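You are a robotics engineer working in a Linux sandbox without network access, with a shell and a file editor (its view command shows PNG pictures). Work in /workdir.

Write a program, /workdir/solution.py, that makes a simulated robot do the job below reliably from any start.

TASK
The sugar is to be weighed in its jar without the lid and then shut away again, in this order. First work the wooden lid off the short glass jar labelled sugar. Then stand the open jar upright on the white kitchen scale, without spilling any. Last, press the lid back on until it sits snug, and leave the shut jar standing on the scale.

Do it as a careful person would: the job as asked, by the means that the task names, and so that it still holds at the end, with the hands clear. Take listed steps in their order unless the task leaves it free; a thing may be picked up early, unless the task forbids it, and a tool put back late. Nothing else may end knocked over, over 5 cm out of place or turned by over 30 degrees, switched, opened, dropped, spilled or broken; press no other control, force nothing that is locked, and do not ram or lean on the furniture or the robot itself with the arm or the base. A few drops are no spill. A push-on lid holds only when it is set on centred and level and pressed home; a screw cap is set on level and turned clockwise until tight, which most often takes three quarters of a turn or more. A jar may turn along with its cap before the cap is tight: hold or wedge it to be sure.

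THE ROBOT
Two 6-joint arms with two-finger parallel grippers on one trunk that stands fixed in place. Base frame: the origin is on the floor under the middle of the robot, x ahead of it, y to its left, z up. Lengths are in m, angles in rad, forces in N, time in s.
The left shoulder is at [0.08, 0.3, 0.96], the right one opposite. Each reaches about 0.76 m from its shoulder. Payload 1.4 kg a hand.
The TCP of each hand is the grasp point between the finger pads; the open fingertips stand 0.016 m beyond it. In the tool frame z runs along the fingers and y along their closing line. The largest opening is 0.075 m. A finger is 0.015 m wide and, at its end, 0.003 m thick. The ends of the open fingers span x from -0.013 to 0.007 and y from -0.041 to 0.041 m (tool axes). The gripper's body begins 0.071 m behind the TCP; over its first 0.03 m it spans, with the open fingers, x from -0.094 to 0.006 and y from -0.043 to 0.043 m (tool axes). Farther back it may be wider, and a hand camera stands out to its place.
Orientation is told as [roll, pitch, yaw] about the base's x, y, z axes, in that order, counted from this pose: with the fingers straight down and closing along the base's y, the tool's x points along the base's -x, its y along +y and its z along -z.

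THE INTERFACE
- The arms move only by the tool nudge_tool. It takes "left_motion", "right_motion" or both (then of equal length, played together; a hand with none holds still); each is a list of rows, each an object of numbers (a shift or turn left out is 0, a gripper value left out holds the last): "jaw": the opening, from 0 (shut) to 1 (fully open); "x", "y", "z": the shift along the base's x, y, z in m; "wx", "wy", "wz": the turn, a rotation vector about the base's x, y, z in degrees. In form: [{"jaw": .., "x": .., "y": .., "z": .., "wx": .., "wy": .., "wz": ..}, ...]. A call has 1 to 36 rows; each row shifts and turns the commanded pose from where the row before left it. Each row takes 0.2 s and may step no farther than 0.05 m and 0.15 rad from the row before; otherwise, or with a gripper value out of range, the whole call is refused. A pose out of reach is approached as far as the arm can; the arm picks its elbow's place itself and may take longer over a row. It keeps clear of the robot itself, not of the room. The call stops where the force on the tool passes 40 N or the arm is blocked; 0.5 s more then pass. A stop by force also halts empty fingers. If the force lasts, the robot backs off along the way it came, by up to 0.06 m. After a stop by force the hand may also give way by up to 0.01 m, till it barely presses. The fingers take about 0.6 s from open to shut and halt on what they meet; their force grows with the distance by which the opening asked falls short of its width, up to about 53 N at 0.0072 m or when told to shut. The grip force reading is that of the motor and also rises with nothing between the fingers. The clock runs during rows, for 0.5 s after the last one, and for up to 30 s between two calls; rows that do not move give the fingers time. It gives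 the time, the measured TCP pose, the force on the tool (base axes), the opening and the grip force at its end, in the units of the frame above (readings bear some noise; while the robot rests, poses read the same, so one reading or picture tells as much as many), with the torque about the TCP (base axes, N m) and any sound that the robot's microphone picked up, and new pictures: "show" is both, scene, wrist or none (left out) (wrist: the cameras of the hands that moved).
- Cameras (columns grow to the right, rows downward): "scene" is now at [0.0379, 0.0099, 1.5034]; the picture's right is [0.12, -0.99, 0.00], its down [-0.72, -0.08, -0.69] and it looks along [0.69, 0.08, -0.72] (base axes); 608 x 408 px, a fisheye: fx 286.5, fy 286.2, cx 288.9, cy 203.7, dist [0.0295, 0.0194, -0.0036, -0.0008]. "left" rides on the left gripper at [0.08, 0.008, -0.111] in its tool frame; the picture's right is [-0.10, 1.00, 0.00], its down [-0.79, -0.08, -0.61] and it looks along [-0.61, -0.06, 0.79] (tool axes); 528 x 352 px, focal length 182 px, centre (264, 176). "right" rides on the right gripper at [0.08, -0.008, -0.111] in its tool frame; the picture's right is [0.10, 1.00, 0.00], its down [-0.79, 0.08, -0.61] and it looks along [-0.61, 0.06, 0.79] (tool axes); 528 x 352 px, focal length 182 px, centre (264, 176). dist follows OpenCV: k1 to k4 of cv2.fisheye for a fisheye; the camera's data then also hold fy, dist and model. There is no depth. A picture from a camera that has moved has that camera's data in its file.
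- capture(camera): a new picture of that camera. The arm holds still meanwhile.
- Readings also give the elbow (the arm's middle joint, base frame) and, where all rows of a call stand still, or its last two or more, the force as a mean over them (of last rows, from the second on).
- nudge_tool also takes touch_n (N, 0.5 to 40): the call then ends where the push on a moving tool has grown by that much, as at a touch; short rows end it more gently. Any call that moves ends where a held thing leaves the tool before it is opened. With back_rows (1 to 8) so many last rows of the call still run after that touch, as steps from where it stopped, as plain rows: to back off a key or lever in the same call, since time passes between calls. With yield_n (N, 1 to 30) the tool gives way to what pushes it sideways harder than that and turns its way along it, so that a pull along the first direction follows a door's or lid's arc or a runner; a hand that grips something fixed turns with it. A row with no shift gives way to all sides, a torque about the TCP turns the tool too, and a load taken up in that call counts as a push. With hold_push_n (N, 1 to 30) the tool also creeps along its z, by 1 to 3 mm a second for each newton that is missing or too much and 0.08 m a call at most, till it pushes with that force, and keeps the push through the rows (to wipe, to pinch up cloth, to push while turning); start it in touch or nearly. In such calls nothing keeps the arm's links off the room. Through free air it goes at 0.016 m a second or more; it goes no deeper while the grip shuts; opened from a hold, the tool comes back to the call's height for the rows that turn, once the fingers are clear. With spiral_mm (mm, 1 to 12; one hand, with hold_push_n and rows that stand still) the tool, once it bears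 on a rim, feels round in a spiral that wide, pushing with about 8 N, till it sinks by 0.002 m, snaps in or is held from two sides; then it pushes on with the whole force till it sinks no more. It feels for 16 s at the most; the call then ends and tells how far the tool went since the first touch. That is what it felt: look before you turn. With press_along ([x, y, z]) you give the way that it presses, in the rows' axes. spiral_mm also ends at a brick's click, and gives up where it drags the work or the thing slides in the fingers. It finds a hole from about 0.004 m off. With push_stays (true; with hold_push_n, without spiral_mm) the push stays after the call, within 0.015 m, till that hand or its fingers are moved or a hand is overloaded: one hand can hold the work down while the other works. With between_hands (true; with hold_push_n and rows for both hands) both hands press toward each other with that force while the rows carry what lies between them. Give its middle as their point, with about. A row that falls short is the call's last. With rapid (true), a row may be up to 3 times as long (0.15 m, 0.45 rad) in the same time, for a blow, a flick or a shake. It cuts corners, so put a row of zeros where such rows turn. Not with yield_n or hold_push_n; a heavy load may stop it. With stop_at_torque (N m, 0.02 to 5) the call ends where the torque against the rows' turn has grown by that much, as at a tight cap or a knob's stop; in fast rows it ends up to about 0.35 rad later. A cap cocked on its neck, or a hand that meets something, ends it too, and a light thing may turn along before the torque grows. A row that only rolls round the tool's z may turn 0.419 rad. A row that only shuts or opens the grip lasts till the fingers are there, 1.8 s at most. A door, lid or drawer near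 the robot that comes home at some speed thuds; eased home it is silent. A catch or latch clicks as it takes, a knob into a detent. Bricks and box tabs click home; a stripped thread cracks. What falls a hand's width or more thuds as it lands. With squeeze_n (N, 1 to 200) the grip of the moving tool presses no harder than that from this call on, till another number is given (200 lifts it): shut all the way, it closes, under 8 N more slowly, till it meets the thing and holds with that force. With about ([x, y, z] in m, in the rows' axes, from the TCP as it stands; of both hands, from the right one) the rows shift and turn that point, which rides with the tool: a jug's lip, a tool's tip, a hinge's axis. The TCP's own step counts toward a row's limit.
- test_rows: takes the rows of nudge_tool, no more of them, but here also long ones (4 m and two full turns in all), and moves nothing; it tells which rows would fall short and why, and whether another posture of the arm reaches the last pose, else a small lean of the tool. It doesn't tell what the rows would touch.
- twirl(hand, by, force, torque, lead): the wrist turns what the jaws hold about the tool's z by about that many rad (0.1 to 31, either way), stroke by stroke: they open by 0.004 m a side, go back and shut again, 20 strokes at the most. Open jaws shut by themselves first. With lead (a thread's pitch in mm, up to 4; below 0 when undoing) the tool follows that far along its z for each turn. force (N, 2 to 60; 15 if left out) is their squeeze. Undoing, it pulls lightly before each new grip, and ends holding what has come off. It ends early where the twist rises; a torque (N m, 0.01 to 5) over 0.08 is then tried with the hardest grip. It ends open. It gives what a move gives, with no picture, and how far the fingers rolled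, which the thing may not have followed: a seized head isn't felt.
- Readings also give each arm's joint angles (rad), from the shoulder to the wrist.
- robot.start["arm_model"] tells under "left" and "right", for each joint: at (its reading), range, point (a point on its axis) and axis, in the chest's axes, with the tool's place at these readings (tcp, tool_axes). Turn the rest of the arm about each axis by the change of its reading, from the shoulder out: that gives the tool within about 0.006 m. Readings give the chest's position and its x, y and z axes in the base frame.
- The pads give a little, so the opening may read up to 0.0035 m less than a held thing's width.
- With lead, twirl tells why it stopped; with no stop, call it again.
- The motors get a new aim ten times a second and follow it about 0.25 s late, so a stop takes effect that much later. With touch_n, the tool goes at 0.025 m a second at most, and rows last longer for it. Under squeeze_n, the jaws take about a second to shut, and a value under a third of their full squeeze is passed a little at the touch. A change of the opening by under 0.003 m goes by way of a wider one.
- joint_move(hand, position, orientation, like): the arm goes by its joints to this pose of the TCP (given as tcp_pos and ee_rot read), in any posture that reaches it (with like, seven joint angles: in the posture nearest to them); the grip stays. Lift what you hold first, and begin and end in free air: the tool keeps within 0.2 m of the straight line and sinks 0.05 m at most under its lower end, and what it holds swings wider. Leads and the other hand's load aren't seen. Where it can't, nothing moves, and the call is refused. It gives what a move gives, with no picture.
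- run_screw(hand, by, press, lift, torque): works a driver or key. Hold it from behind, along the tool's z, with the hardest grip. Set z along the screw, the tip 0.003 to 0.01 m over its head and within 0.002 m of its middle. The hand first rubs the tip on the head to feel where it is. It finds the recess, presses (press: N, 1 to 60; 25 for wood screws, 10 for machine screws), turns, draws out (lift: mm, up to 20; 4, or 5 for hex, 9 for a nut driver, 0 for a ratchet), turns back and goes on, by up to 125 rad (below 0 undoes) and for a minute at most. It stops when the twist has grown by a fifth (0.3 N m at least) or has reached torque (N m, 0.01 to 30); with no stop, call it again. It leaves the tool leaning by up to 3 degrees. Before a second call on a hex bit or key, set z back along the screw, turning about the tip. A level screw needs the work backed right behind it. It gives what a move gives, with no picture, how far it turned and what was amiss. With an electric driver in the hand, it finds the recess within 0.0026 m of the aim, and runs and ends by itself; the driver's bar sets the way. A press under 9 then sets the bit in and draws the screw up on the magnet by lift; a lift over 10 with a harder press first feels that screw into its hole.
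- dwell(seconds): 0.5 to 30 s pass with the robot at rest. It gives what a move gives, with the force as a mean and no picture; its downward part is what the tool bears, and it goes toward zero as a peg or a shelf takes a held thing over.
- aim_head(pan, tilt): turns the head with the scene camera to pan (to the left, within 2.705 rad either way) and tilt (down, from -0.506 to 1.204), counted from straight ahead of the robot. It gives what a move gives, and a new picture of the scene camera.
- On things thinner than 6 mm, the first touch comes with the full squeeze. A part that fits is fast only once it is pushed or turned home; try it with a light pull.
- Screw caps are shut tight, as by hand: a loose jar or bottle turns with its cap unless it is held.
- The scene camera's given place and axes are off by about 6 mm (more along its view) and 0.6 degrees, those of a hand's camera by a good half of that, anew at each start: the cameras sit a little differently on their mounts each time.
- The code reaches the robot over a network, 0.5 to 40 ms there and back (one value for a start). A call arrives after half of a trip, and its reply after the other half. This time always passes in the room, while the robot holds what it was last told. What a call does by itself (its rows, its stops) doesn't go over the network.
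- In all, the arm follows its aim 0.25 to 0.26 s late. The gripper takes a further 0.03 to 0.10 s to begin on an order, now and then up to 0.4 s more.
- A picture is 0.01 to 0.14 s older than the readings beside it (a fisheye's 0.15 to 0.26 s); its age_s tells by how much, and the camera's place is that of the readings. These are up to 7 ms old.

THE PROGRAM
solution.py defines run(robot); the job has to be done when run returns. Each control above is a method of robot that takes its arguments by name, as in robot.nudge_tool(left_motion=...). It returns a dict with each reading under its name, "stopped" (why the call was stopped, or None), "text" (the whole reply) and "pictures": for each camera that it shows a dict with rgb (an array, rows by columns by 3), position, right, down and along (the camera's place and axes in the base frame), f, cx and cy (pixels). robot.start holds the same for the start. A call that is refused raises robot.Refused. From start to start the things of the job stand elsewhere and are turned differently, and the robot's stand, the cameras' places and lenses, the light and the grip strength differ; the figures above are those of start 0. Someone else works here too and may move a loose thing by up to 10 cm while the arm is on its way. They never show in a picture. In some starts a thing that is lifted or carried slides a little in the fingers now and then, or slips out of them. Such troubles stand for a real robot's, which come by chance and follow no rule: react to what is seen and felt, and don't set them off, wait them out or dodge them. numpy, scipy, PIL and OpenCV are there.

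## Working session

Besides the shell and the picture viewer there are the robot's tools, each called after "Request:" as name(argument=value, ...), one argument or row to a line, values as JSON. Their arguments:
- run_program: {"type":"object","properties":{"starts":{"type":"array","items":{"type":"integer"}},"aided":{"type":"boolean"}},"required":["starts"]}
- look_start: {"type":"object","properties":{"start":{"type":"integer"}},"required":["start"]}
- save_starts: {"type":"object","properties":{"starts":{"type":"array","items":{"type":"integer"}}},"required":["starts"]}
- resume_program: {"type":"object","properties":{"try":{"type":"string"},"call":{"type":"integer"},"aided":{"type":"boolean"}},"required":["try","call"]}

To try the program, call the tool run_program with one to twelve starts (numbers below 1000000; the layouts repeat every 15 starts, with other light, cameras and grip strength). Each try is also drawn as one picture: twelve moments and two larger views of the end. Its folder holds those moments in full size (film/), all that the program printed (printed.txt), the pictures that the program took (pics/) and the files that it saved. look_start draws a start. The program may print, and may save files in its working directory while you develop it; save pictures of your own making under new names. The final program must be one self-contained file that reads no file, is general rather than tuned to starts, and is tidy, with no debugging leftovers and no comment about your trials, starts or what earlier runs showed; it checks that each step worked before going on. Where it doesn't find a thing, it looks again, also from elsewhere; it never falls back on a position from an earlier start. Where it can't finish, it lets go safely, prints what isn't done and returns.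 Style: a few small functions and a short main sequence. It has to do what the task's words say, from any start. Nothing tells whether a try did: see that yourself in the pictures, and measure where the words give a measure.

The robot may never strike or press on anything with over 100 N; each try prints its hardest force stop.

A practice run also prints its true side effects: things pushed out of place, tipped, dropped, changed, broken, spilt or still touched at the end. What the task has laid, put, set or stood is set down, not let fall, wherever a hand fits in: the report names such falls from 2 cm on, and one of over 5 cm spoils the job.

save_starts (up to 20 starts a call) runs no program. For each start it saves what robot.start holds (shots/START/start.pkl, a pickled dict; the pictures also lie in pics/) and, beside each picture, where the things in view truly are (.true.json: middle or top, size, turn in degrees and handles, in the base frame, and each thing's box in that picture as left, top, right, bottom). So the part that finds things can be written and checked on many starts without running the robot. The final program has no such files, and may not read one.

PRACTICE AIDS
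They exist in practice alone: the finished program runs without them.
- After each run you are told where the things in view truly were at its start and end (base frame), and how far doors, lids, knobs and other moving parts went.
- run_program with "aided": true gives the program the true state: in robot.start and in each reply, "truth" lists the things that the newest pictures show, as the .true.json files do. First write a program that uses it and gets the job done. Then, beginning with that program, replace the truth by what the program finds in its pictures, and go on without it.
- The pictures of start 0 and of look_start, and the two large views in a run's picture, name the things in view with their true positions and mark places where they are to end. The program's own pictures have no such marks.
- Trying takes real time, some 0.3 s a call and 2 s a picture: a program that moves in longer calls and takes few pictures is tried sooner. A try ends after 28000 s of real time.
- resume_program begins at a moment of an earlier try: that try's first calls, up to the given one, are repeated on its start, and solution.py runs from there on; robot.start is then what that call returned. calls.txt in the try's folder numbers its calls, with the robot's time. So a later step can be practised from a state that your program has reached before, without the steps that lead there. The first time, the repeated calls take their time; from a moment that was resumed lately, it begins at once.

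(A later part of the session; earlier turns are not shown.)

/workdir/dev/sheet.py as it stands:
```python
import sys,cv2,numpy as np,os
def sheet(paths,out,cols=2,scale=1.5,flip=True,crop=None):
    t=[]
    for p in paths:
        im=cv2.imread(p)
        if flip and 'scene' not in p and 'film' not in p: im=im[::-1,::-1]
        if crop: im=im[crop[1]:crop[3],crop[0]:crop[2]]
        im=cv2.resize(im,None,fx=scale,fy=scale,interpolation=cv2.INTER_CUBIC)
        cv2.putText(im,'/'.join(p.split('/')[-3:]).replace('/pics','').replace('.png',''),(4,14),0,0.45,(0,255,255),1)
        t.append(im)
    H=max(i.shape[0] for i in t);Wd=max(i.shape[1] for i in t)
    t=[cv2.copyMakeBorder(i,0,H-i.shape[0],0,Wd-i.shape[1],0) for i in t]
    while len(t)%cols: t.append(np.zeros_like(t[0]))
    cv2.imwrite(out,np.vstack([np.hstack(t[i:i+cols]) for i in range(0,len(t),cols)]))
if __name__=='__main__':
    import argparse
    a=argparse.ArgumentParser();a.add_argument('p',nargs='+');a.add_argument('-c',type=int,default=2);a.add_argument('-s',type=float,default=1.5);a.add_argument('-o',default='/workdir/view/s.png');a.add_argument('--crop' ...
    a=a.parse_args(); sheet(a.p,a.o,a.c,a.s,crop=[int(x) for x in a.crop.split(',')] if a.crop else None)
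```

View /workdir/view/s.png

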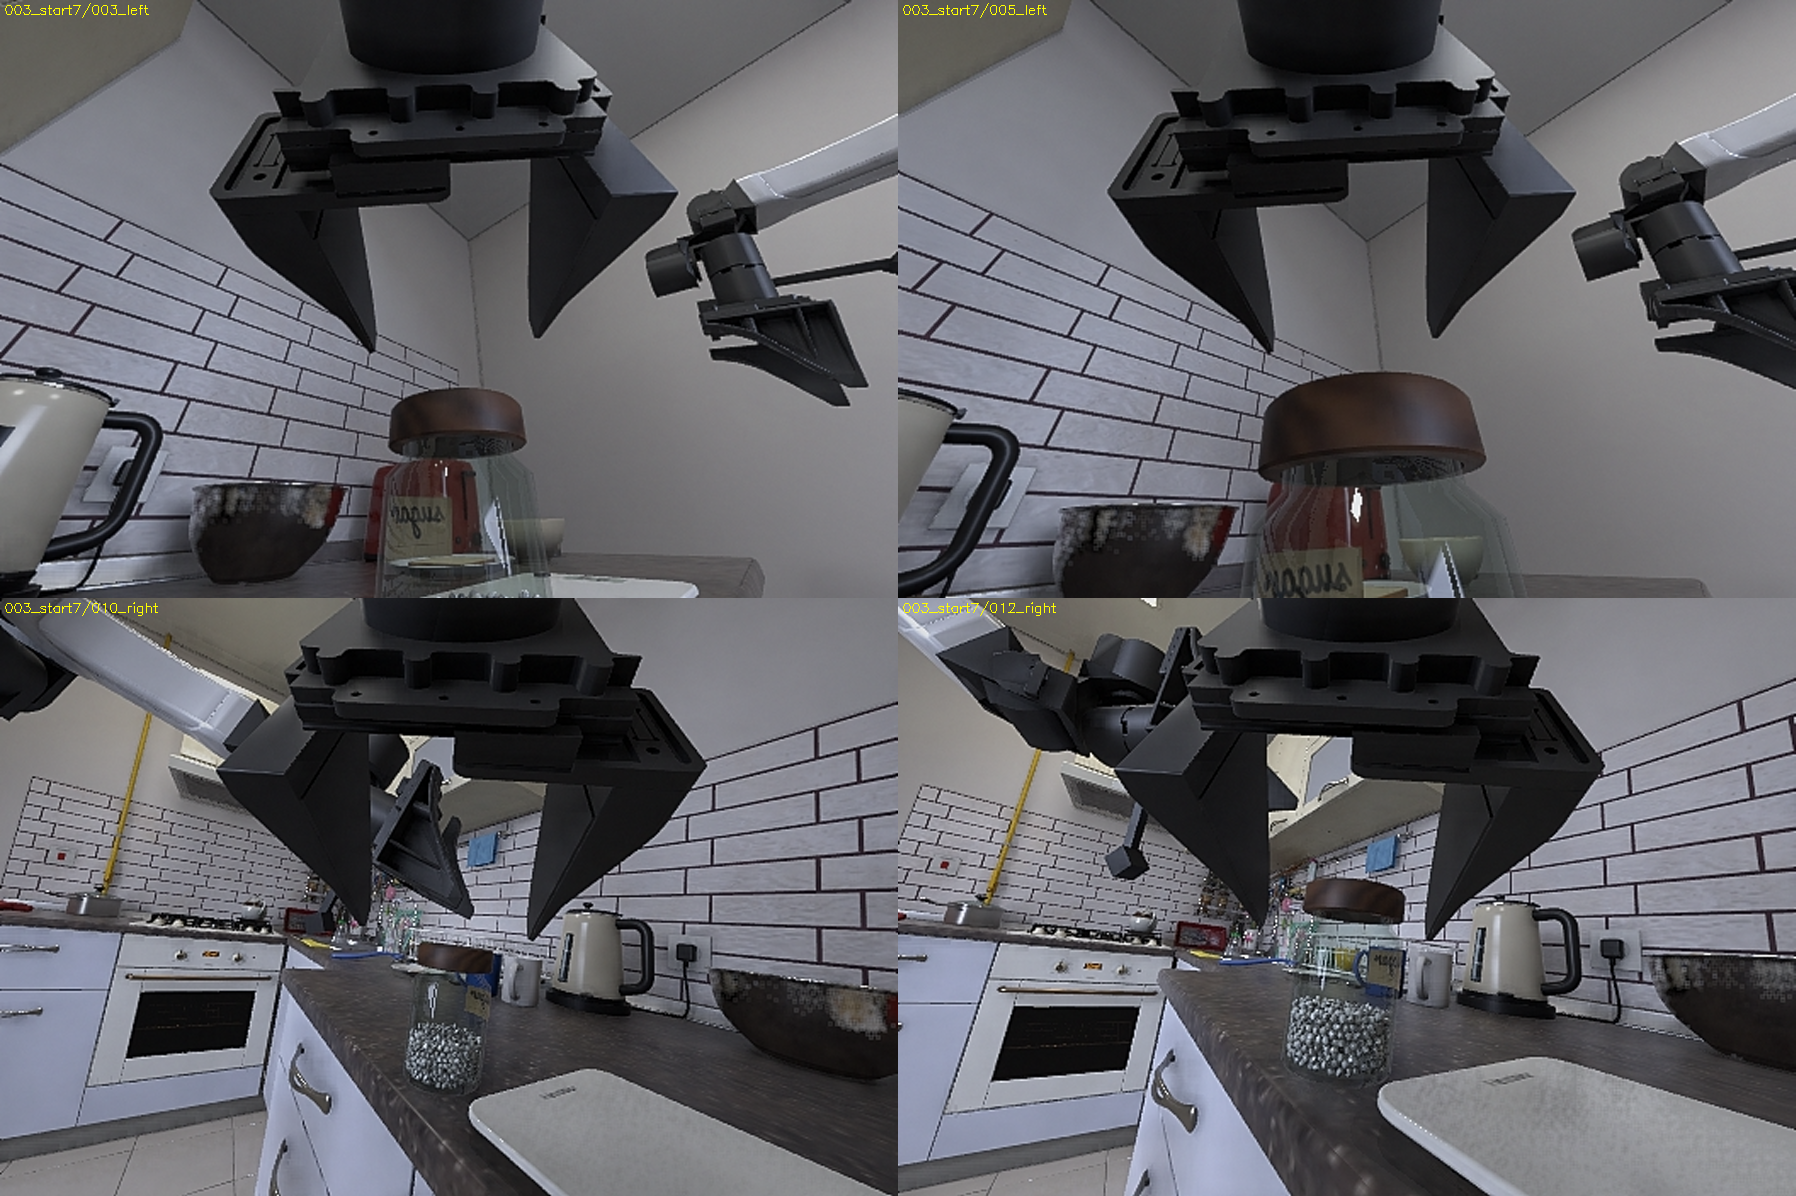

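```bash
cd /workdir/dev && cat > base1.py <<'E'
import numpy as np, cv2, pickle, time
from scipy.spatial.transform import Rotation as Rot
np.set_printoptions(precision=1,suppress=True,linewidth=200)
R0=np.diag([-1.,1,-1])
def ori(az,th,roll=0):
    return Rot.from_euler('ZY',[az,-th],degrees=True).as_matrix()@R0@Rot.from_euler('z',roll,degrees=True).as_matrix()
class W: pass
def pose(h,r=None):
    r=r or W.last
    return np.array(r[h+'_tcp_pos']), Rot.from_euler('xyz',r[h+'_ee_rot']).as_matrix()@R0
def rows(dp,dw,step=0.035,turn=0.12,**kw):
    n=int(max(1,np.ceil(np.linalg.norm(dp)/step),np.ceil(np.linalg.norm(dw)/turn)))
    dw=np.degrees(dw)
    return [dict(x=dp[0]/n,y=dp[1]/n,z=dp[2]/n,wx=dw[0]/n,wy=dw[1]/n,wz=dw[2]/n,**kw) for _ in range(n)]
def nudge(**kw):
    r=W.robot.nudge_tool(**kw); W.last=r; W.log.append(r)
    if r['stopped']: print('STOPPED',r['stopped'])
    return r
def report(h,tag=''):
    p,a=pose(h); P,A=W.cmd[h]; r=W.last
    print(tag,h,'t',r['time'],'p',p*1000,'e',(p-P)*1000,'deg',np.degrees(Rot.from_matrix(a@A.T).as_rotvec()),'F',r[h+'_contact_force'])
def goto(h,P,A,show='none',wait=0,tag='',**kw):
    p,a=W.cmd[h]
    r=nudge(**{h+'_motion':rows(np.array(P)-p,Rot.from_matrix(A@a.T).as_rotvec())+[{}]*wait},show=show,**kw)
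    W.cmd[h]=(np.array(P,float),A); report(h,tag)
    return r
def cap(c):
    r=W.robot.capture(camera=c); W.log.append(r); return r
def begin(robot):
    W.robot=robot; W.last=robot.start; W.log=[robot.start]; W.cmd={h:pose(h) for h in ('left','right')}
def truth(name,r=None):
    r=r or W.robot.start
    t=r['truth']
    return [o for o in t if o['name']==name][0]
E
cat > e3.py <<'E'
def run(robot):
    begin(robot)
    goto('left',(0.36,0.30,1.08),ori(0,20))
    goto('right',(0.36,-0.30,1.08),ori(0,20))
    goto('right',(0.60,-0.06,1.13),ori(0,90))
    goto('left',(0.53,0.06,1.14),ori(-85,60),show='wrist')
    goto('left',(0.54,0.06,1.21),ori(-88,60),show='wrist')
    goto('left',(0.54,0.03,1.22),ori(-88,50),show='wrist')
    for j in (0.0,0.5,1.0):
        nudge(left_motion=[{'jaw':j},{},{}],right_motion=[{'jaw':j},{},{}],show='wrist'); print(W.last['left_finger_gap'],W.last['right_finger_gap'])
    goto('right',(0.45,-0.25,1.13),ori(0,70))
    goto('left',(0.63,-0.11,1.06),ori(-40,88))
    for i in range(4):
        nudge(left_motion=[{}]*3); report('left','wait')
    r=robot.dwell(seconds=5); W.last=r; report('left','dwell')
    for d in [(0,0,-1),(0,0,1),(.64,.77,0),(-.64,-.77,0),(.77,-.64,0),(-.77,.64,0)]:
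        for i in range(4):
            goto('left',W.cmd['left'][0]+np.array(d)*0.002,W.cmd['left'][1],tag=str(d))
    pickle.dump(W.log,open('log.pkl','wb'))
E
cat base1.py e3.py > ../solution.py
```

```text
(no output)
```

Request:
run_program(
  starts=[7],
  aided=true,
)

```text
start 7: the program ran to its end; ended at 47 s after 40 calls; force stops 0; side effects: jar sugar/cap is still touched; picture: runs/004_start7/film.png
truly, at the start (base frame, m): sugar jar middle [0.581, 0.047, 0.934], turned 81.0 degrees; kitchen scale pan top [0.63, -0.112, 0.898], turned 0.0 degrees; kitchen scale middle [0.63, -0.13, 0.889], turned 0.0 degrees; sugar jar lid middle [0.581, 0.047, 0.987], turned 81.0 degrees; cutlery drawer middle [0.748, 0.335, 0.743], slid to 0.0 (shut 0.0, open 0.4)
truly, at the end (base frame, m): sugar jar middle [0.601, 0.017, 0.935], turned 91.0 degrees; kitchen scale pan top [0.63, -0.112, 0.898], turned 0.0 degrees; sugar jar lid middle [0.6, 0.018, 0.988], turned 91.0 degrees; kitchen scale middle [0.63, -0.13, 0.889], turned 0.0 degrees; slice of bread middle [0.884, -0.3, 0.893]; side plate middle [0.885, -0.3, 0.89], turned -90.0 degrees
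truly, parts that move: cutlery drawer slides from 0 (shut) to 400 (open) mm: 0 at the start, 0 to 0 on the way, 0 at the end
6.9  -4.8  11.2] F [-2.8, 3.7, 8.5]
(0, 0, -1) left t 32.5 p [ 599.9  -36.8 1034.5] e [-30.1  73.2 -17.5] deg [-17.2  -5.1  11.1] F [-4.7, 3.9, 7.8]
(0, 0, 1) left t 33.2 p [ 599.8  -36.9 1034.7] e [-30.2  73.1 -19.3] deg [-17.2  -5.1  11.2] F [-2.4, 3.5, 7.6]
(0, 0, 1) left t 34.0 p [ 599.8  -36.9 1034.9] e [-30.2  73.1 -21.1] deg [-17.2  -5.1  11.2] F [-2.7, 3.8, 7.6]
(0, 0, 1) left t 34.7 p [ 599.8  -37.  1035. ] e [-30.2  73.  -23. ] deg [-17.2  -5.1  11.2] F [-2.6, 3.1, 6.0]
(0, 0, 1) left t 35.5 p [ 600.3  -37.2 1034.7] e [-29.7  72.8 -25.3] deg [-17.   -4.9  11.2] F [-4.0, 3.2, 5.7]
(0.64, 0.77, 0) left t 36.2 p [ 600.3  -37.1 1034.8] e [-31.   71.4 -25.2] deg [-17.   -4.9  11.1] F [-2.3, 2.7, 6.1]
(0.64, 0.77, 0) left t 36.9 p [ 600.6  -37.  1034.6] e [-32.   69.9 -25.4] deg [-16.9  -4.8  11.2] F [-4.7, 2.1, 5.1]
(0.64, 0.77, 0) left t 37.7 p [ 601.2  -36.2 1034.5] e [-32.6  69.2 -25.5] deg [-16.9  -4.7  11.2] F [-3.8, 2.2, 6.5]
(0.64, 0.77, 0) left t 38.4 p [ 602.3  -35.3 1034.2] e [-32.8  68.5 -25.8] deg [-16.8  -4.7  11.2] F [-6.1, 4.3, 5.8]
(-0.64, -0.77, 0) left t 39.1 p [ 601.4  -36.5 1034.3] e [-32.4  68.9 -25.7] deg [-16.8  -4.6  11.2] F [-5.9, 2.8, 6.6]
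(-0.64, -0.77, 0) left t 39.9 p [ 601.   -37.1 1034.3] e [-31.6  69.8 -25.7] deg [-16.8  -4.6  11.1] F [-2.9, 1.9, 6.7]
(-0.64, -0.77, 0) left t 40.6 p [ 600.8  -37.4 1034.3] e [-30.5  71.1 -25.7] deg [-16.8  -4.6  11. ] F [-0.9, 2.3, 6.3]
(-0.64, -0.77, 0) left t 41.4 p [ 600.7  -37.6 1034.3] e [-29.3  72.4 -25.7] deg [-16.8  -4.6  11.1] F [-0.4, 2.4, 6.8]
(0.77, -0.64, 0) left t 42.1 p [ 601.2  -37.8 1034.1] e [-30.3  73.5 -25.9] deg [-16.7  -4.5  11.2] F [-4.9, 4.9, 6.1]
(0.77, -0.64, 0) left t 42.9 p [ 601.7  -38.1 1033.9] e [-31.4  74.5 -26.1] deg [-16.7  -4.4  11.2] F [-4.6, 4.8, 6.8]
(0.77, -0.64, 0) left t 43.6 p [ 602.8  -39.6 1034.1] e [-31.8  74.2 -25.9] deg [-16.8  -4.3  11.3] F [-5.1, 5.1, 6.2]
(0.77, -0.64, 0) left t 44.3 p [ 604.5  -41.7 1034.5] e [-31.7  73.4 -25.5] deg [-16.9  -4.3  11.3] F [-4.6, 4.1, 5.9]
(-0.77, 0.64, 0) left t 45.1 p [ 604.5  -41.7 1034.6] e [-30.1  72.1 -25.4] deg [-16.9  -4.3  11.3] F [-2.4, 1.9, 6.4]
(-0.77, 0.64, 0) left t 45.8 p [ 604.4  -41.6 1034.7] e [-28.7  71.  -25.3] deg [-16.9  -4.3  11.4] F [0.9, 1.0, 6.2]
(-0.77, 0.64, 0) left t 46.5 p [ 603.3  -41.1 1035.2] e [-28.2  70.2 -24.8] deg [-17.2  -4.7  11.2] F [4.5, -1.2, 6.4]
(-0.77, 0.64, 0) left t 47.3 p [ 601.   -40.5 1035.5] e [-29.   69.5 -24.5] deg [-17.3  -4.9  10.9] F [4.2, -2.0, 6.0]
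```

```bash
cd /workdir; head -20 runs/004_start7/printed.txt; P=runs/004_start7/pics; ls $P | grep png; python3 dev/sheet.py $(ls $P/*_left.png | sed -n 2,4p) runs/004_start7/film/11*.png -s 1.7
```

```text
 left t 1.8 p [ 361.9  299.  1074.6] e [ 1.9 -1.  -5.4] deg [-0.1  0.7 -0.4] F [-1.4, -0.1, -3.4]
 right t 3.5 p [ 360.3 -302.1 1076.5] e [ 0.3 -2.1 -3.5] deg [-0.2  0.6 -0.1] F [-1.2, -0.6, -2.6]
 right t 6.4 p [ 595.9  -64.  1130.8] e [-4.1 -4.   0.8] deg [-0.1  0.4 -0.1] F [-7.5, -5.3, -2.8]
 left t 9.3 p [ 502.6  100.4 1130.6] e [-27.4  40.4  -9.4] deg [ 4.9  4.8 13.6] F [-3.8, 2.0, -2.6]
 left t 10.1 p [ 501.9  100.2 1134. ] e [-38.1  40.2 -76. ] deg [ 4.8  4.3 16.5] F [-1.9, 0.1, -0.7]
 left t 10.8 p [ 501.1   97.8 1133.9] e [-38.9  67.8 -86.1] deg [-5.1  2.5 16.4] F [-1.4, 0.1, -0.1]
0.0 0.0
0.038 0.0379
0.0749 0.0752
 right t 17.0 p [ 452.  -248.8 1132.5] e [2.  1.2 2.5] deg [ 0.1 -0.5 -0. ] F [3.6, 1.3, 1.9]
 left t 19.4 p [ 599.4  -35.2 1033. ] e [-30.6  74.8 -27. ] deg [-16.2  -3.9  11.2] F [-5.6, 4.7, 7.8]
wait left t 20.6 p [ 599.3  -35.5 1032.9] e [-30.7  74.5 -27.1] deg [-16.2  -4.   11.2] F [-4.2, 4.9, 7.1]
wait left t 21.7 p [ 599.3  -35.6 1033. ] e [-30.7  74.4 -27. ] deg [-16.2  -4.   11.2] F [-4.3, 3.6, 7.0]
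wait left t 22.9 p [ 599.3  -35.6 1033. ] e [-30.7  74.4 -27. ] deg [-16.2  -4.   11.2] F [-3.9, 3.6, 7.5]
wait left t 24.0 p [ 599.3  -35.7 1033. ] e [-30.7  74.3 -27. ] deg [-16.2  -4.   11.2] F [-3.9, 4.9, 7.9]
dwell left t 29.5 p [ 599.2  -36.  1033. ] e [-30.8  74.  -27. ] deg [-16.2  -4.   11.1] F [-3.1, 4.1, 7.3]
(0, 0, -1) left t 30.3 p [ 599.4  -36.2 1033.4] e [-30.6  73.8 -24.6] deg [-16.4  -4.3  11.2] F [-4.0, 2.7, 7.8]
(0, 0, -1) left t 31.0 p [ 599.6  -36.3 1033.8] e [-30.4  73.7 -22.2] deg [-16.7  -4.5  11.1] F [-2.9, 4.7, 7.4]
(0, 0, -1) left t 31.8 p [ 599.7  -36.5 1034.1] e [-30.3  73.5 -19.9] deg [-16.9  -4.8  11.2] F [-2.8, 3.7, 8.5]
(0, 0, -1) left t 32.5 p [ 599.9  -36.8 1034.5] e [-30.1  73.2 -17.5] deg [-17.2  -5.1  11.1] F [-4.7, 3.9, 7.8]
000_left.png
000_right.png
000_scene.png
005_left.png
006_left.png
007_left.png
008_left.png
008_right.png
010_left.png
010_right.png
011_left.png
011_right.png
```

View /workdir/view/s.png

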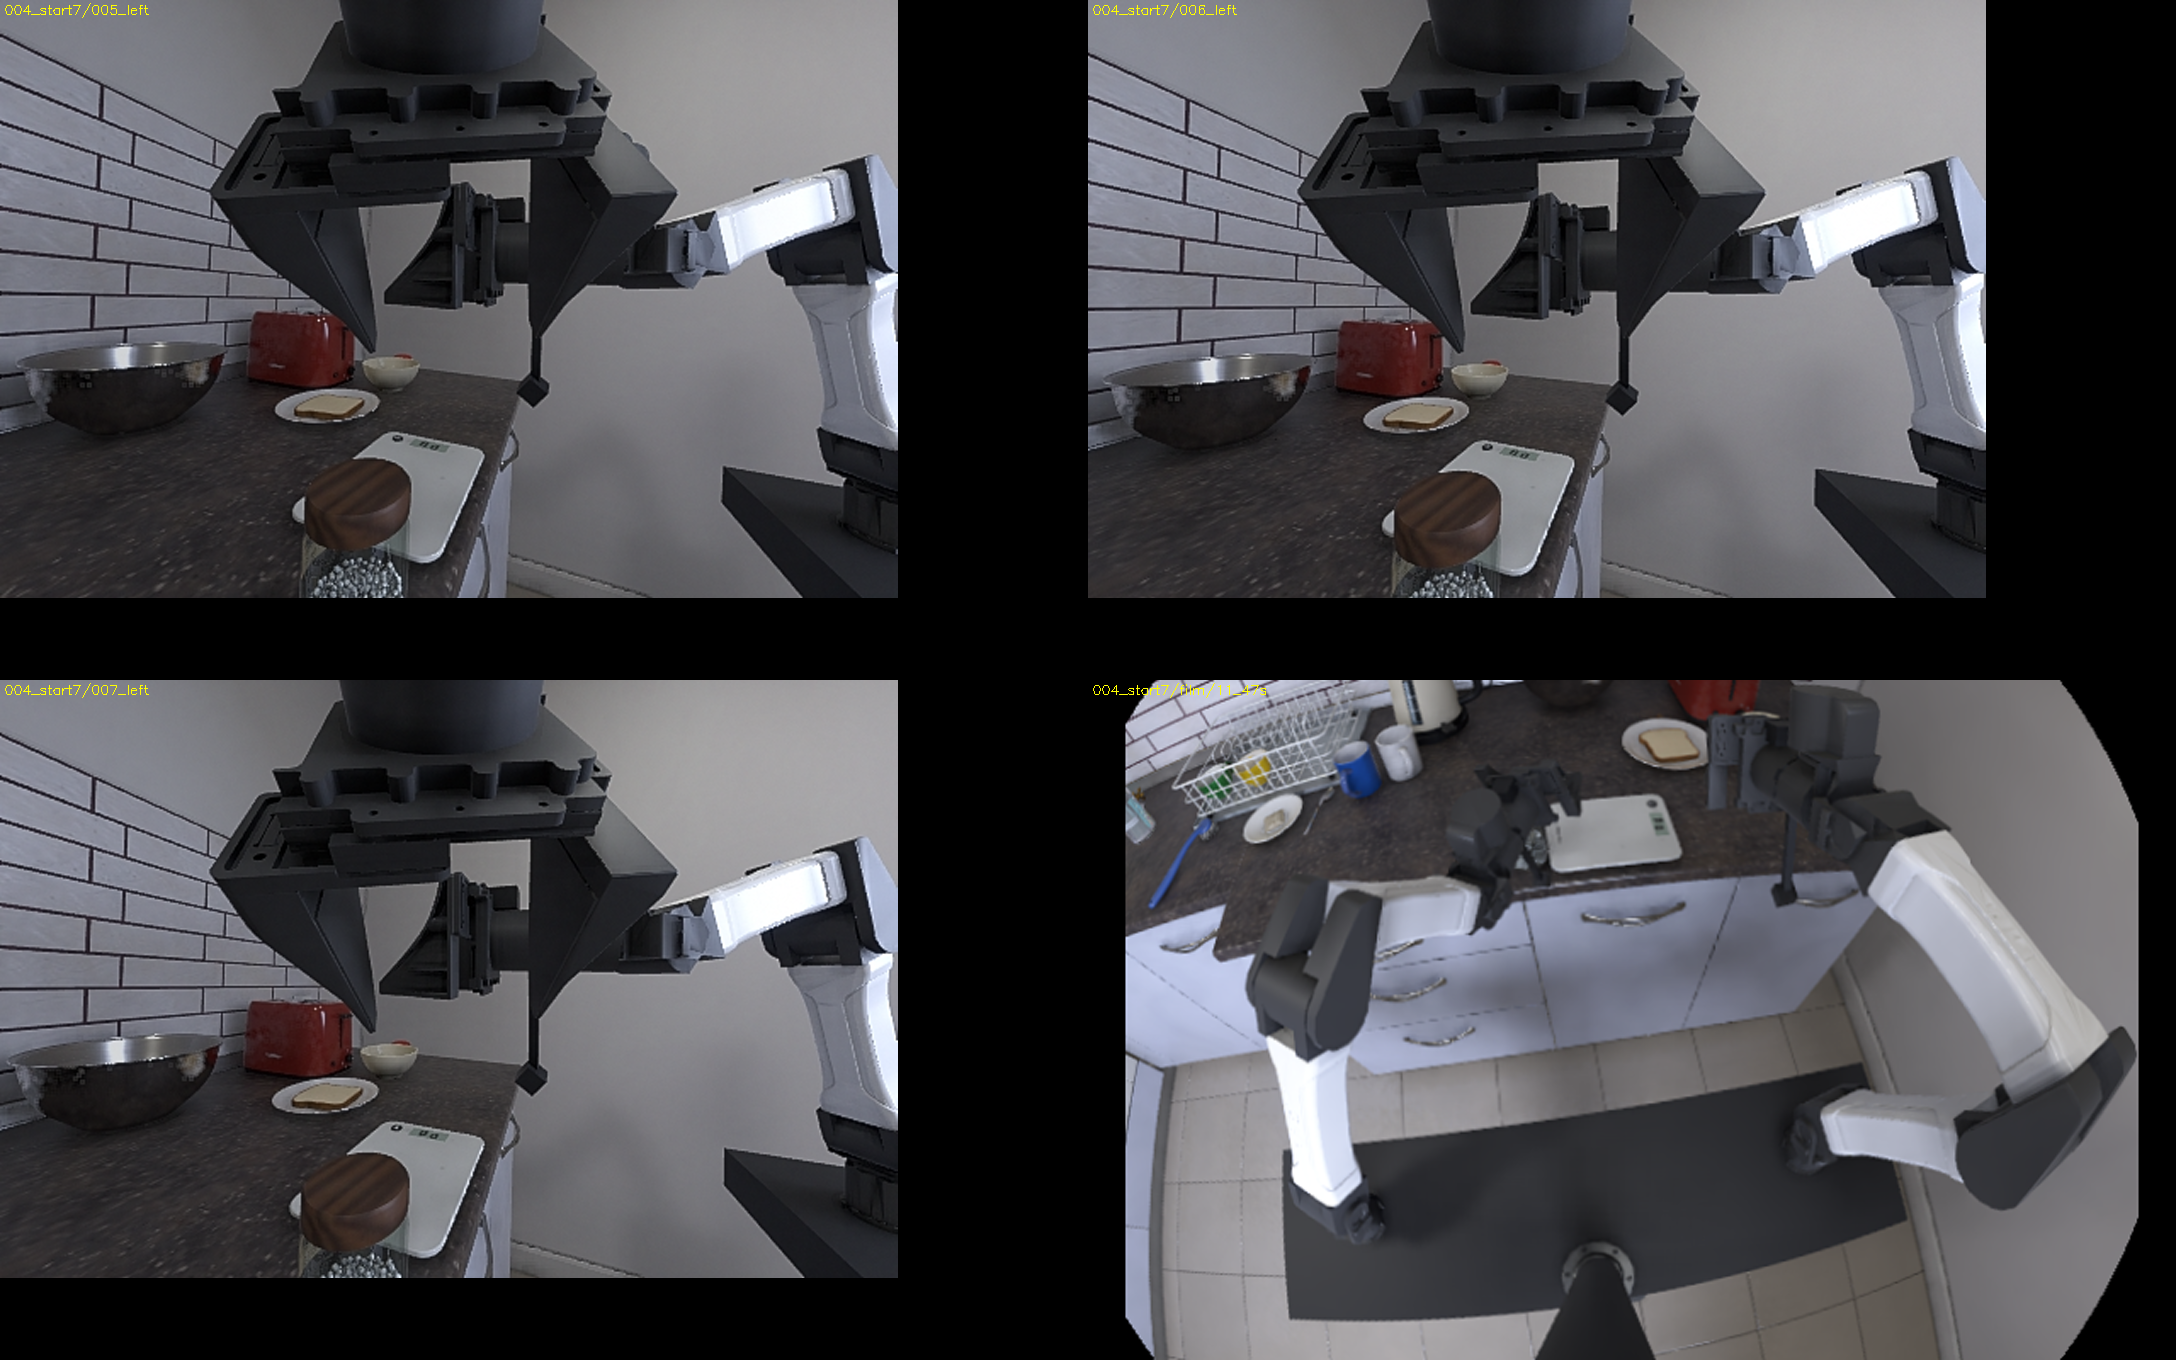

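```bash
cd /workdir; python3 - <<'E'
import pickle
L=pickle.load(open('runs/004_start7/log.pkl','rb'))
for i in (4,5,6,11):
    print(i,[l for l in L[i]['text'].split('\n') if not any(l.startswith(k) for k in ('right_','chest','head','left_c','left_f','left_g','left_el','time'))], set(L[i])-set(L[0]))
E
```

```text
4 ['left_tcp_pos: [0.5026, 0.1004, 1.1306]', 'left_ee_rot: [-0.11, -0.944, -1.154]', 'left_joint angles: [0.22, 0.745, 0.0, 0.323, 1.482, 0.777, -0.737]', 'left hand out of reach, approached as far as the arm can: row 12 (row 12: joint 4 at its end (1 is at the shoulder); short by 0.004 m and 0.017 rad)', "left joints allow a turn about the tool's z of: [1.222, 0.0]"] {"left joints allow a turn about the tool's z of", 'left hand out of reach, approached as far as the arm can'}
5 ['left_tcp_pos: [0.5019, 0.1002, 1.134]', 'left_ee_rot: [-0.1, -0.949, -1.164]', 'left_joint angles: [0.222, 0.752, 0.0, 0.295, 1.496, 0.777, -0.737]', 'left hand out of reach, approached as far as the arm can: row 1 (row 1: joint 4 at its end (1 is at the shoulder); short by 0.022 m and 0.017 rad)', "left joints allow a turn about the tool's z of: [1.222, 0.0]"] {"left joints allow a turn about the tool's z of", 'left hand out of reach, approached as far as the arm can'}
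6 ['left_tcp_pos: [0.5011, 0.0978, 1.1339]', 'left_ee_rot: [-0.1, -0.95, -1.17]', 'left_joint angles: [0.227, 0.75, 0.0, 0.298, 1.494, 0.777, -0.737]', 'left hand out of reach, approached as far as the arm can: row 1 (row 1: joint 4 at its end (1 is at the shoulder); short by 0.014 m and 0.07 rad)', "left joints allow a turn about the tool's z of: [1.222, 0.0]"] {"left joints allow a turn about the tool's z of", 'left hand out of reach, approached as far as the arm can'}
11 ['left_tcp_pos: [0.5994, -0.0352, 1.033]', 'left_ee_rot: [-2.321, -1.305, 1.817]', 'left_joint angles: [0.564, 0.649, 0.0, 1.74, -0.998, 1.648, 0.182]', "left joints allow a turn about the tool's z of: [2.269, -1.745]"] {"left joints allow a turn about the tool's z of"}
```

```bash
cd /workdir; python3 - <<'E'
import pickle,numpy as np,cv2
from scipy.spatial.transform import Rotation as Rot
L=pickle.load(open('runs/004_start7/log.pkl','rb'))
r=L[4];pic=r['pictures']['left']
P=np.array(r['right_tcp_pos']);A=Rot.from_euler('xyz',r['right_ee_rot']).as_matrix()@np.diag([-1.,1,-1])
s=4000
zs=np.arange(0.06,-0.26,-1/s); xs=np.arange(-0.13,0.11,1/s)
Z,X=np.meshgrid(zs,xs)
Q=P+np.stack([X,np.full_like(X,0.04),Z],-1)@A.T
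D=Q-pic['position']; d=D@pic['along']
u=pic['cx']+pic['f']*(D@pic['right'])/d; v=pic['cy']+pic['f']*(D@pic['down'])/d
im=cv2.remap(pic['rgb'][...,::-1],u.astype('f4'),v.astype('f4'),cv2.INTER_CUBIC)
im=(255*(im/255.)**0.6).astype('u1')
for k in range(-26,7,2):
    c=int((0.06-k/100)*s); cv2.line(im,(c,0),(c,im.shape[0]),(0,200,0),1); cv2.putText(im,str(k),(c+2,12),0,.5,(0,0,255))
for k in range(-12,11,2):
    c=int((k/100+0.13)*s); cv2.line(im,(0,c),(im.shape[1],c),(0,200,0),1); cv2.putText(im,str(k),(2,c-2),0,.5,(0,0,255))
cv2.imwrite('view/s.png',im[:, :1000])
E
```

```text
(no output)
```

View /workdir/view/s.png

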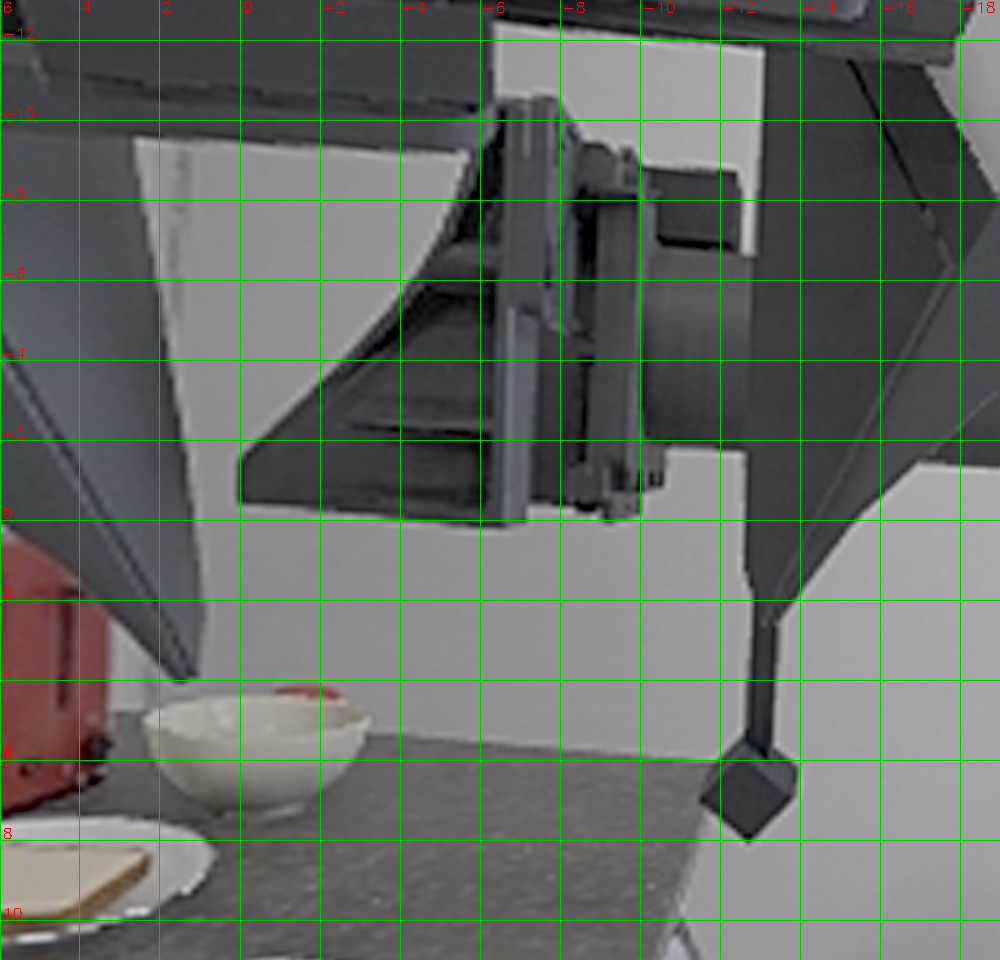

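```bash
cd /workdir/dev; cat > vp.py <<'E'
import numpy as np, cv2
from scipy.spatial.transform import Rotation as Rot
def axes(pic): return np.stack([pic['right'],pic['down'],pic['along']],1)
def room_turn(pic,dbg=None):
    g=cv2.cvtColor(pic['rgb'],cv2.COLOR_RGB2GRAY)
    g=cv2.resize(g,None,fx=2,fy=2,interpolation=cv2.INTER_CUBIC)
    g=np.clip(g*(150/np.percentile(g,75)),0,255).astype(np.uint8)
    seg=cv2.createLineSegmentDetector().detect(g)[0].reshape(-1,2,2)/2+0.25
    mid=seg.mean(1); ln=np.linalg.norm(seg[:,0]-seg[:,1],axis=1)
    own=(np.abs(mid[:,0]-264)<150)&(mid[:,1]>135)
    keep=(ln>10)&~own
    seg,ln=seg[keep],ln[keep]
    rays=np.concatenate([(seg-[pic['cx'],pic['cy']])/pic['f'],np.ones((len(seg),2,1))],2)@axes(pic).T
    n=np.cross(rays[:,0],rays[:,1]); n/=np.linalg.norm(n,axis=1)[:,None]
    sig=0.004+0.25/ln
    grid=np.radians(np.arange(-9,9.1,1.5))
    cand=Rot.from_rotvec(np.stack(np.meshgrid(grid,grid,grid),-1).reshape(-1,3)).as_matrix()
    miss=np.abs(cand@n.T).min(1)
    R=cand[np.argmax((np.sqrt(ln)*np.exp(-0.5*(miss/(sig+0.01))**2)).sum(1))]
    for it in range(15):
        m=n@R.T; k=np.abs(m).argmin(1); res=m[np.arange(len(m)),k]
        Jc=np.cross(m,np.eye(3)[k])
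        w=1/sig**2/(1+(res/(sig*(2 if it<5 else 1)))**2)**2
        H=(Jc*w[:,None]).T@Jc
        R=Rot.from_rotvec(-np.linalg.solve(H+np.eye(3)*100,Jc.T@(w*res))).as_matrix()@R
    sd=np.degrees(np.sqrt(np.diag(np.linalg.inv(H+np.eye(3)*100))))
    if dbg is not None: dbg.update(seg=seg,k=k,inl=np.abs(res)<sig)
    return R,sd
if __name__=='__main__':
    import pickle,time
    np.set_printoptions(precision=2,suppress=True)
    for run in ('002','003','004'):
        L=pickle.load(open(f'/workdir/runs/{run}_start7/log.pkl','rb'))
        for i,r in enumerate(L):
            for c,pic in r.get('pictures',{}).items():
                if c=='scene': continue
                t=time.time();d={};R,sd=room_turn(pic,d)
                print(run,i,c,np.degrees(Rot.from_matrix(R).as_rotvec()),sd,d['inl'].sum(),len(d['inl']),r.get(c+'_joint angles'),round(time.time()-t,2))
    for s in range(15):
        S=pickle.load(open(f'/workdir/shots/{s}/start.pkl','rb'))
        print(s,*[(np.degrees(Rot.from_matrix(R).as_rotvec()),sd) for R,sd in [room_turn(S['pictures'][c]) for c in ('left','right')]])
E
python3 vp.py | sed 's/array//g'
```

```text
002 0 right [0.18 0.53 1.79] [0.17 0.14 0.09] 83 133 [-0.005, 0.466, 0.0, 1.628, 1.044, 1.578, -0.005] 0.41
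002 0 left [1.6  1.04 2.76] [0.16 0.16 0.08] 106 172 [-0.003, 0.464, 0.0, 1.627, 1.047, 1.564, -0.005] 0.1
002 3 left [-0.95  3.81  2.19] [0.08 0.21 0.21] 131 232 [0.195, -0.03, 0.0, 2.238, -0.401, 0.747, -0.185] 0.09
002 4 left [-1.05  3.99  1.41] [0.09 0.2  0.22] 128 212 [0.253, 0.234, 0.0, 2.328, -1.004, 0.766, -0.002] 0.07
002 7 right [-1.86 -0.94  0.91] [0.07 0.11 0.15] 169 291 [0.295, 0.136, 0.0, 2.0, 0.077, 0.937, -0.421] 0.07
002 8 left [-1.12  3.84  1.5 ] [0.1  0.22 0.23] 117 219 None 0.06
002 9 right [-1.93 -0.43  1.45] [0.08 0.11 0.13] 181 299 [0.426, 0.284, 0.0, 1.107, 0.984, 1.37, -0.199] 0.1
002 10 right [-1.65 -1.05  1.35] [0.08 0.15 0.15] 138 270 [0.379, 0.044, 0.0, 1.395, 0.965, 1.082, -0.464] 0.07
003 0 right [0.18 0.53 1.79] [0.17 0.14 0.09] 83 133 [-0.005, 0.466, 0.0, 1.628, 1.044, 1.578, -0.005] 0.06
003 0 left [1.6  1.04 2.76] [0.16 0.16 0.08] 106 172 [-0.003, 0.464, 0.0, 1.627, 1.047, 1.564, -0.005] 0.05
003 3 left [-1.51  3.11  1.32] [0.1  0.23 0.25] 147 293 [0.209, 0.298, 0.0, 2.1, -0.815, 0.901, -0.003] 0.07
003 4 left [-1.48  3.83  1.31] [0.09 0.21 0.24] 146 294 [0.295, 0.436, 0.0, 1.841, -0.721, 0.995, 0.002] 0.1
003 5 left [-1.41  3.69  1.58] [0.1  0.2  0.25] 137 295 [0.295, 0.436, 0.0, 1.799, -0.644, 0.995, 0.002] 0.08
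003 6 left [-0.82  3.26  2.56] [0.1  0.19 0.23] 102 256 [0.311, 0.419, 0.0, 1.513, 0.033, 1.042, -0.206] 0.07
003 8 right [-1.99 -0.76  0.92] [0.08 0.1  0.16] 187 297 [0.37, 0.122, 0.0, 1.84, 0.19, 1.138, -0.276] 0.08
003 9 left [-1.66  3.53  1.32] [0.08 0.21 0.22] 177 308 [0.147, 0.087, 0.0, 2.039, -0.543, 0.855, -0.009] 0.09
003 10 right [-2.18 -0.8   0.83] [0.09 0.09 0.17] 176 285 [0.442, 0.398, 0.0, 1.745, -0.084, 1.171, -0.199] 0.08
003 11 left [-1.68  3.67  1.38] [0.08 0.24 0.2 ] 157 291 None 0.06
004 0 right [0.18 0.53 1.79] [0.17 0.14 0.09] 83 133 [-0.005, 0.466, 0.0, 1.628, 1.044, 1.578, -0.005] 0.08
004 0 left [1.6  1.04 2.76] [0.16 0.16 0.08] 106 172 [-0.003, 0.464, 0.0, 1.627, 1.047, 1.564, -0.005] 0.07
004 4 left [1.15 3.97 2.77] [0.09 0.2  0.22] 90 194 [0.22, 0.745, 0.0, 0.323, 1.482, 0.777, -0.737] 0.08
004 5 left [0.9  3.14 2.85] [0.09 0.21 0.22] 91 208 [0.222, 0.752, 0.0, 0.295, 1.496, 0.777, -0.737] 0.08
004 6 left [0.92 3.15 2.71] [0.09 0.2  0.2 ] 92 211 [0.227, 0.75, 0.0, 0.298, 1.494, 0.777, -0.737] 0.08
004 7 right [-2.86  0.74  0.08] [0.06 0.13 0.18] 362 454 [0.569, 0.367, 0.0, 1.562, -0.353, 2.14, 0.003] 0.51
004 7 left [0.93 3.13 2.68] [0.09 0.21 0.23] 96 204 [0.227, 0.745, 0.0, 0.311, 1.489, 0.778, -0.738] 0.07
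004 8 right [-2.86  0.72  0.13] [0.06 0.13 0.2 ] 373 462 [0.569, 0.367, 0.0, 1.562, -0.353, 2.14, 0.003] 0.11
004 8 left [0.92 3.15 2.71] [0.09 0.21 0.23] 87 202 [0.227, 0.747, 0.0, 0.307, 1.492, 0.777, -0.738] 0.06
004 9 right [-2.86  0.64  0.12] [0.06 0.13 0.18] 389 510 [0.569, 0.367, 0.0, 1.562, -0.353, 2.14, 0.003] 0.25
004 9 left [0.9  3.14 2.7 ] [0.09 0.2  0.22] 92 197 [0.227, 0.75, 0.0, 0.304, 1.494, 0.777, -0.738] 0.06
0 (([-0.45, -2.13, -1.73]), ([0.17, 0.2 , 0.1 ])) (([-0.29,  1.02,  3.26]), ([0.22, 0.16, 0.1 ]))
1 (([2.12, 1.29, 0.21]), ([0.18, 0.14, 0.09])) (([ 1.54, -2.52, -1.78]), ([0.16, 0.12, 0.1 ]))
2 (([-0.89, -3.58,  3.89]), ([0.15, 0.14, 0.09])) (([-0.16,  2.85,  0.53]), ([0.17, 0.14, 0.09]))
3 (([ 1.69, -2.56, -0.32]), ([0.15, 0.15, 0.09])) (([-1.16,  0.07, -0.17]), ([0.15, 0.13, 0.09]))
4 (([-0.32, -1.69, -1.34]), ([0.14, 0.14, 0.09])) (([ 1.97,  6.59, -1.32]), ([0.18, 0.16, 0.1 ]))
5 (([-0.81, -1.78, -1.04]), ([0.16, 0.14, 0.09])) (([-1.2 ,  0.97,  3.87]), ([0.19, 0.17, 0.09]))
6 (([ 0.14, -1.55,  1.22]), ([0.17, 0.14, 0.1 ])) (([ 0.77, -1.59,  0.69]), ([0.17, 0.15, 0.11]))
7 (([1.6 , 1.04, 2.76]), ([0.16, 0.16, 0.08])) (([0.18, 0.53, 1.79]), ([0.17, 0.14, 0.09]))
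8 (([ 2.36, -3.25, -2.49]), ([0.16, 0.19, 0.1 ])) (([-0.43, -0.08,  3.92]), ([0.18, 0.14, 0.11]))
9 (([-0.48, -0.72,  0.42]), ([0.17, 0.22, 0.14])) (([ 1.42,  0.08, -0.83]), ([0.17, 0.14, 0.09]))
10 (([ 0.88, -1.69, -1.07]), ([0.15, 0.12, 0.09])) (([-0.93,  3.28, -2.13]), ([0.19, 0.17, 0.14]))
11 (([1.03, 2.25, 0.81]), ([0.16, 0.14, 0.09])) (([-3.2 ,  3.31, -0.35]), ([0.16, 0.14, 0.09]))
12 (([-0.92,  2.36,  0.79]), ([0.17, 0.14, 0.08])) (([-1.31,  3.65, -0.64]), ([0.15, 0.14, 0.09]))
13 (([ 0.91, -2.44,  0.09]), ([0.14, 0.13, 0.09])) (([-0.03,  1.  ,  2.73]), ([0.2 , 0.21, 0.11]))
14 (([-0.12, -1.84, -1.03]), ([0.17, 0.19, 0.1 ])) (([-0.49, -2.66,  0.38]), ([0.15, 0.13, 0.09]))
```

Request:
save_starts(
  starts=[15,16,17,18,19,20,21,22,23,24,25,26,27,28,29,30,31,32,33,34],
)

```text
shots/15: start.pkl, pics/000_scene.true.json, pics/000_right.true.json, pics/000_left.true.json
shots/16: start.pkl, pics/000_scene.true.json, pics/000_right.true.json, pics/000_left.true.json
shots/17: start.pkl, pics/000_scene.true.json, pics/000_right.true.json, pics/000_left.true.json
shots/18: start.pkl, pics/000_scene.true.json, pics/000_right.true.json, pics/000_left.true.json
shots/19: start.pkl, pics/000_scene.true.json, pics/000_right.true.json, pics/000_left.true.json
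shots/20: start.pkl, pics/000_scene.true.json, pics/000_right.true.json, pics/000_left.true.json
shots/21: start.pkl, pics/000_scene.true.json, pics/000_right.true.json, pics/000_left.true.json
shots/22: start.pkl, pics/000_scene.true.json, pics/000_right.true.json, pics/000_left.true.json
shots/23: start.pkl, pics/000_scene.true.json, pics/000_right.true.json, pics/000_left.true.json
shots/24: start.pkl, pics/000_scene.true.json, pics/000_right.true.json, pics/000_left.true.json
shots/25: start.pkl, pics/000_scene.true.json, pics/000_right.true.json, pics/000_left.true.json
shots/26: start.pkl, pics/000_scene.true.json, pics/000_right.true.json, pics/000_left.true.json
shots/27: start.pkl, pics/000_scene.true.json, pics/000_right.true.json, pics/000_left.true.json
shots/28: start.pkl, pics/000_scene.true.json, pics/000_right.true.json, pics/000_left.true.json
shots/29: start.pkl, pics/000_scene.true.json, pics/000_right.true.json, pics/000_left.true.json
shots/30: start.pkl, pics/000_scene.true.json, pics/000_right.true.json, pics/000_left.true.json
shots/31: start.pkl, pics/000_scene.true.json, pics/000_right.true.json, pics/000_left.true.json
shots/32: start.pkl, pics/000_scene.true.json, pics/000_right.true.json, pics/000_left.true.json
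shots/33: start.pkl, pics/000_scene.true.json, pics/000_right.true.json, pics/000_left.true.json
shots/34: start.pkl, pics/000_scene.true.json, pics/000_right.true.json, pics/000_left.true.json
```

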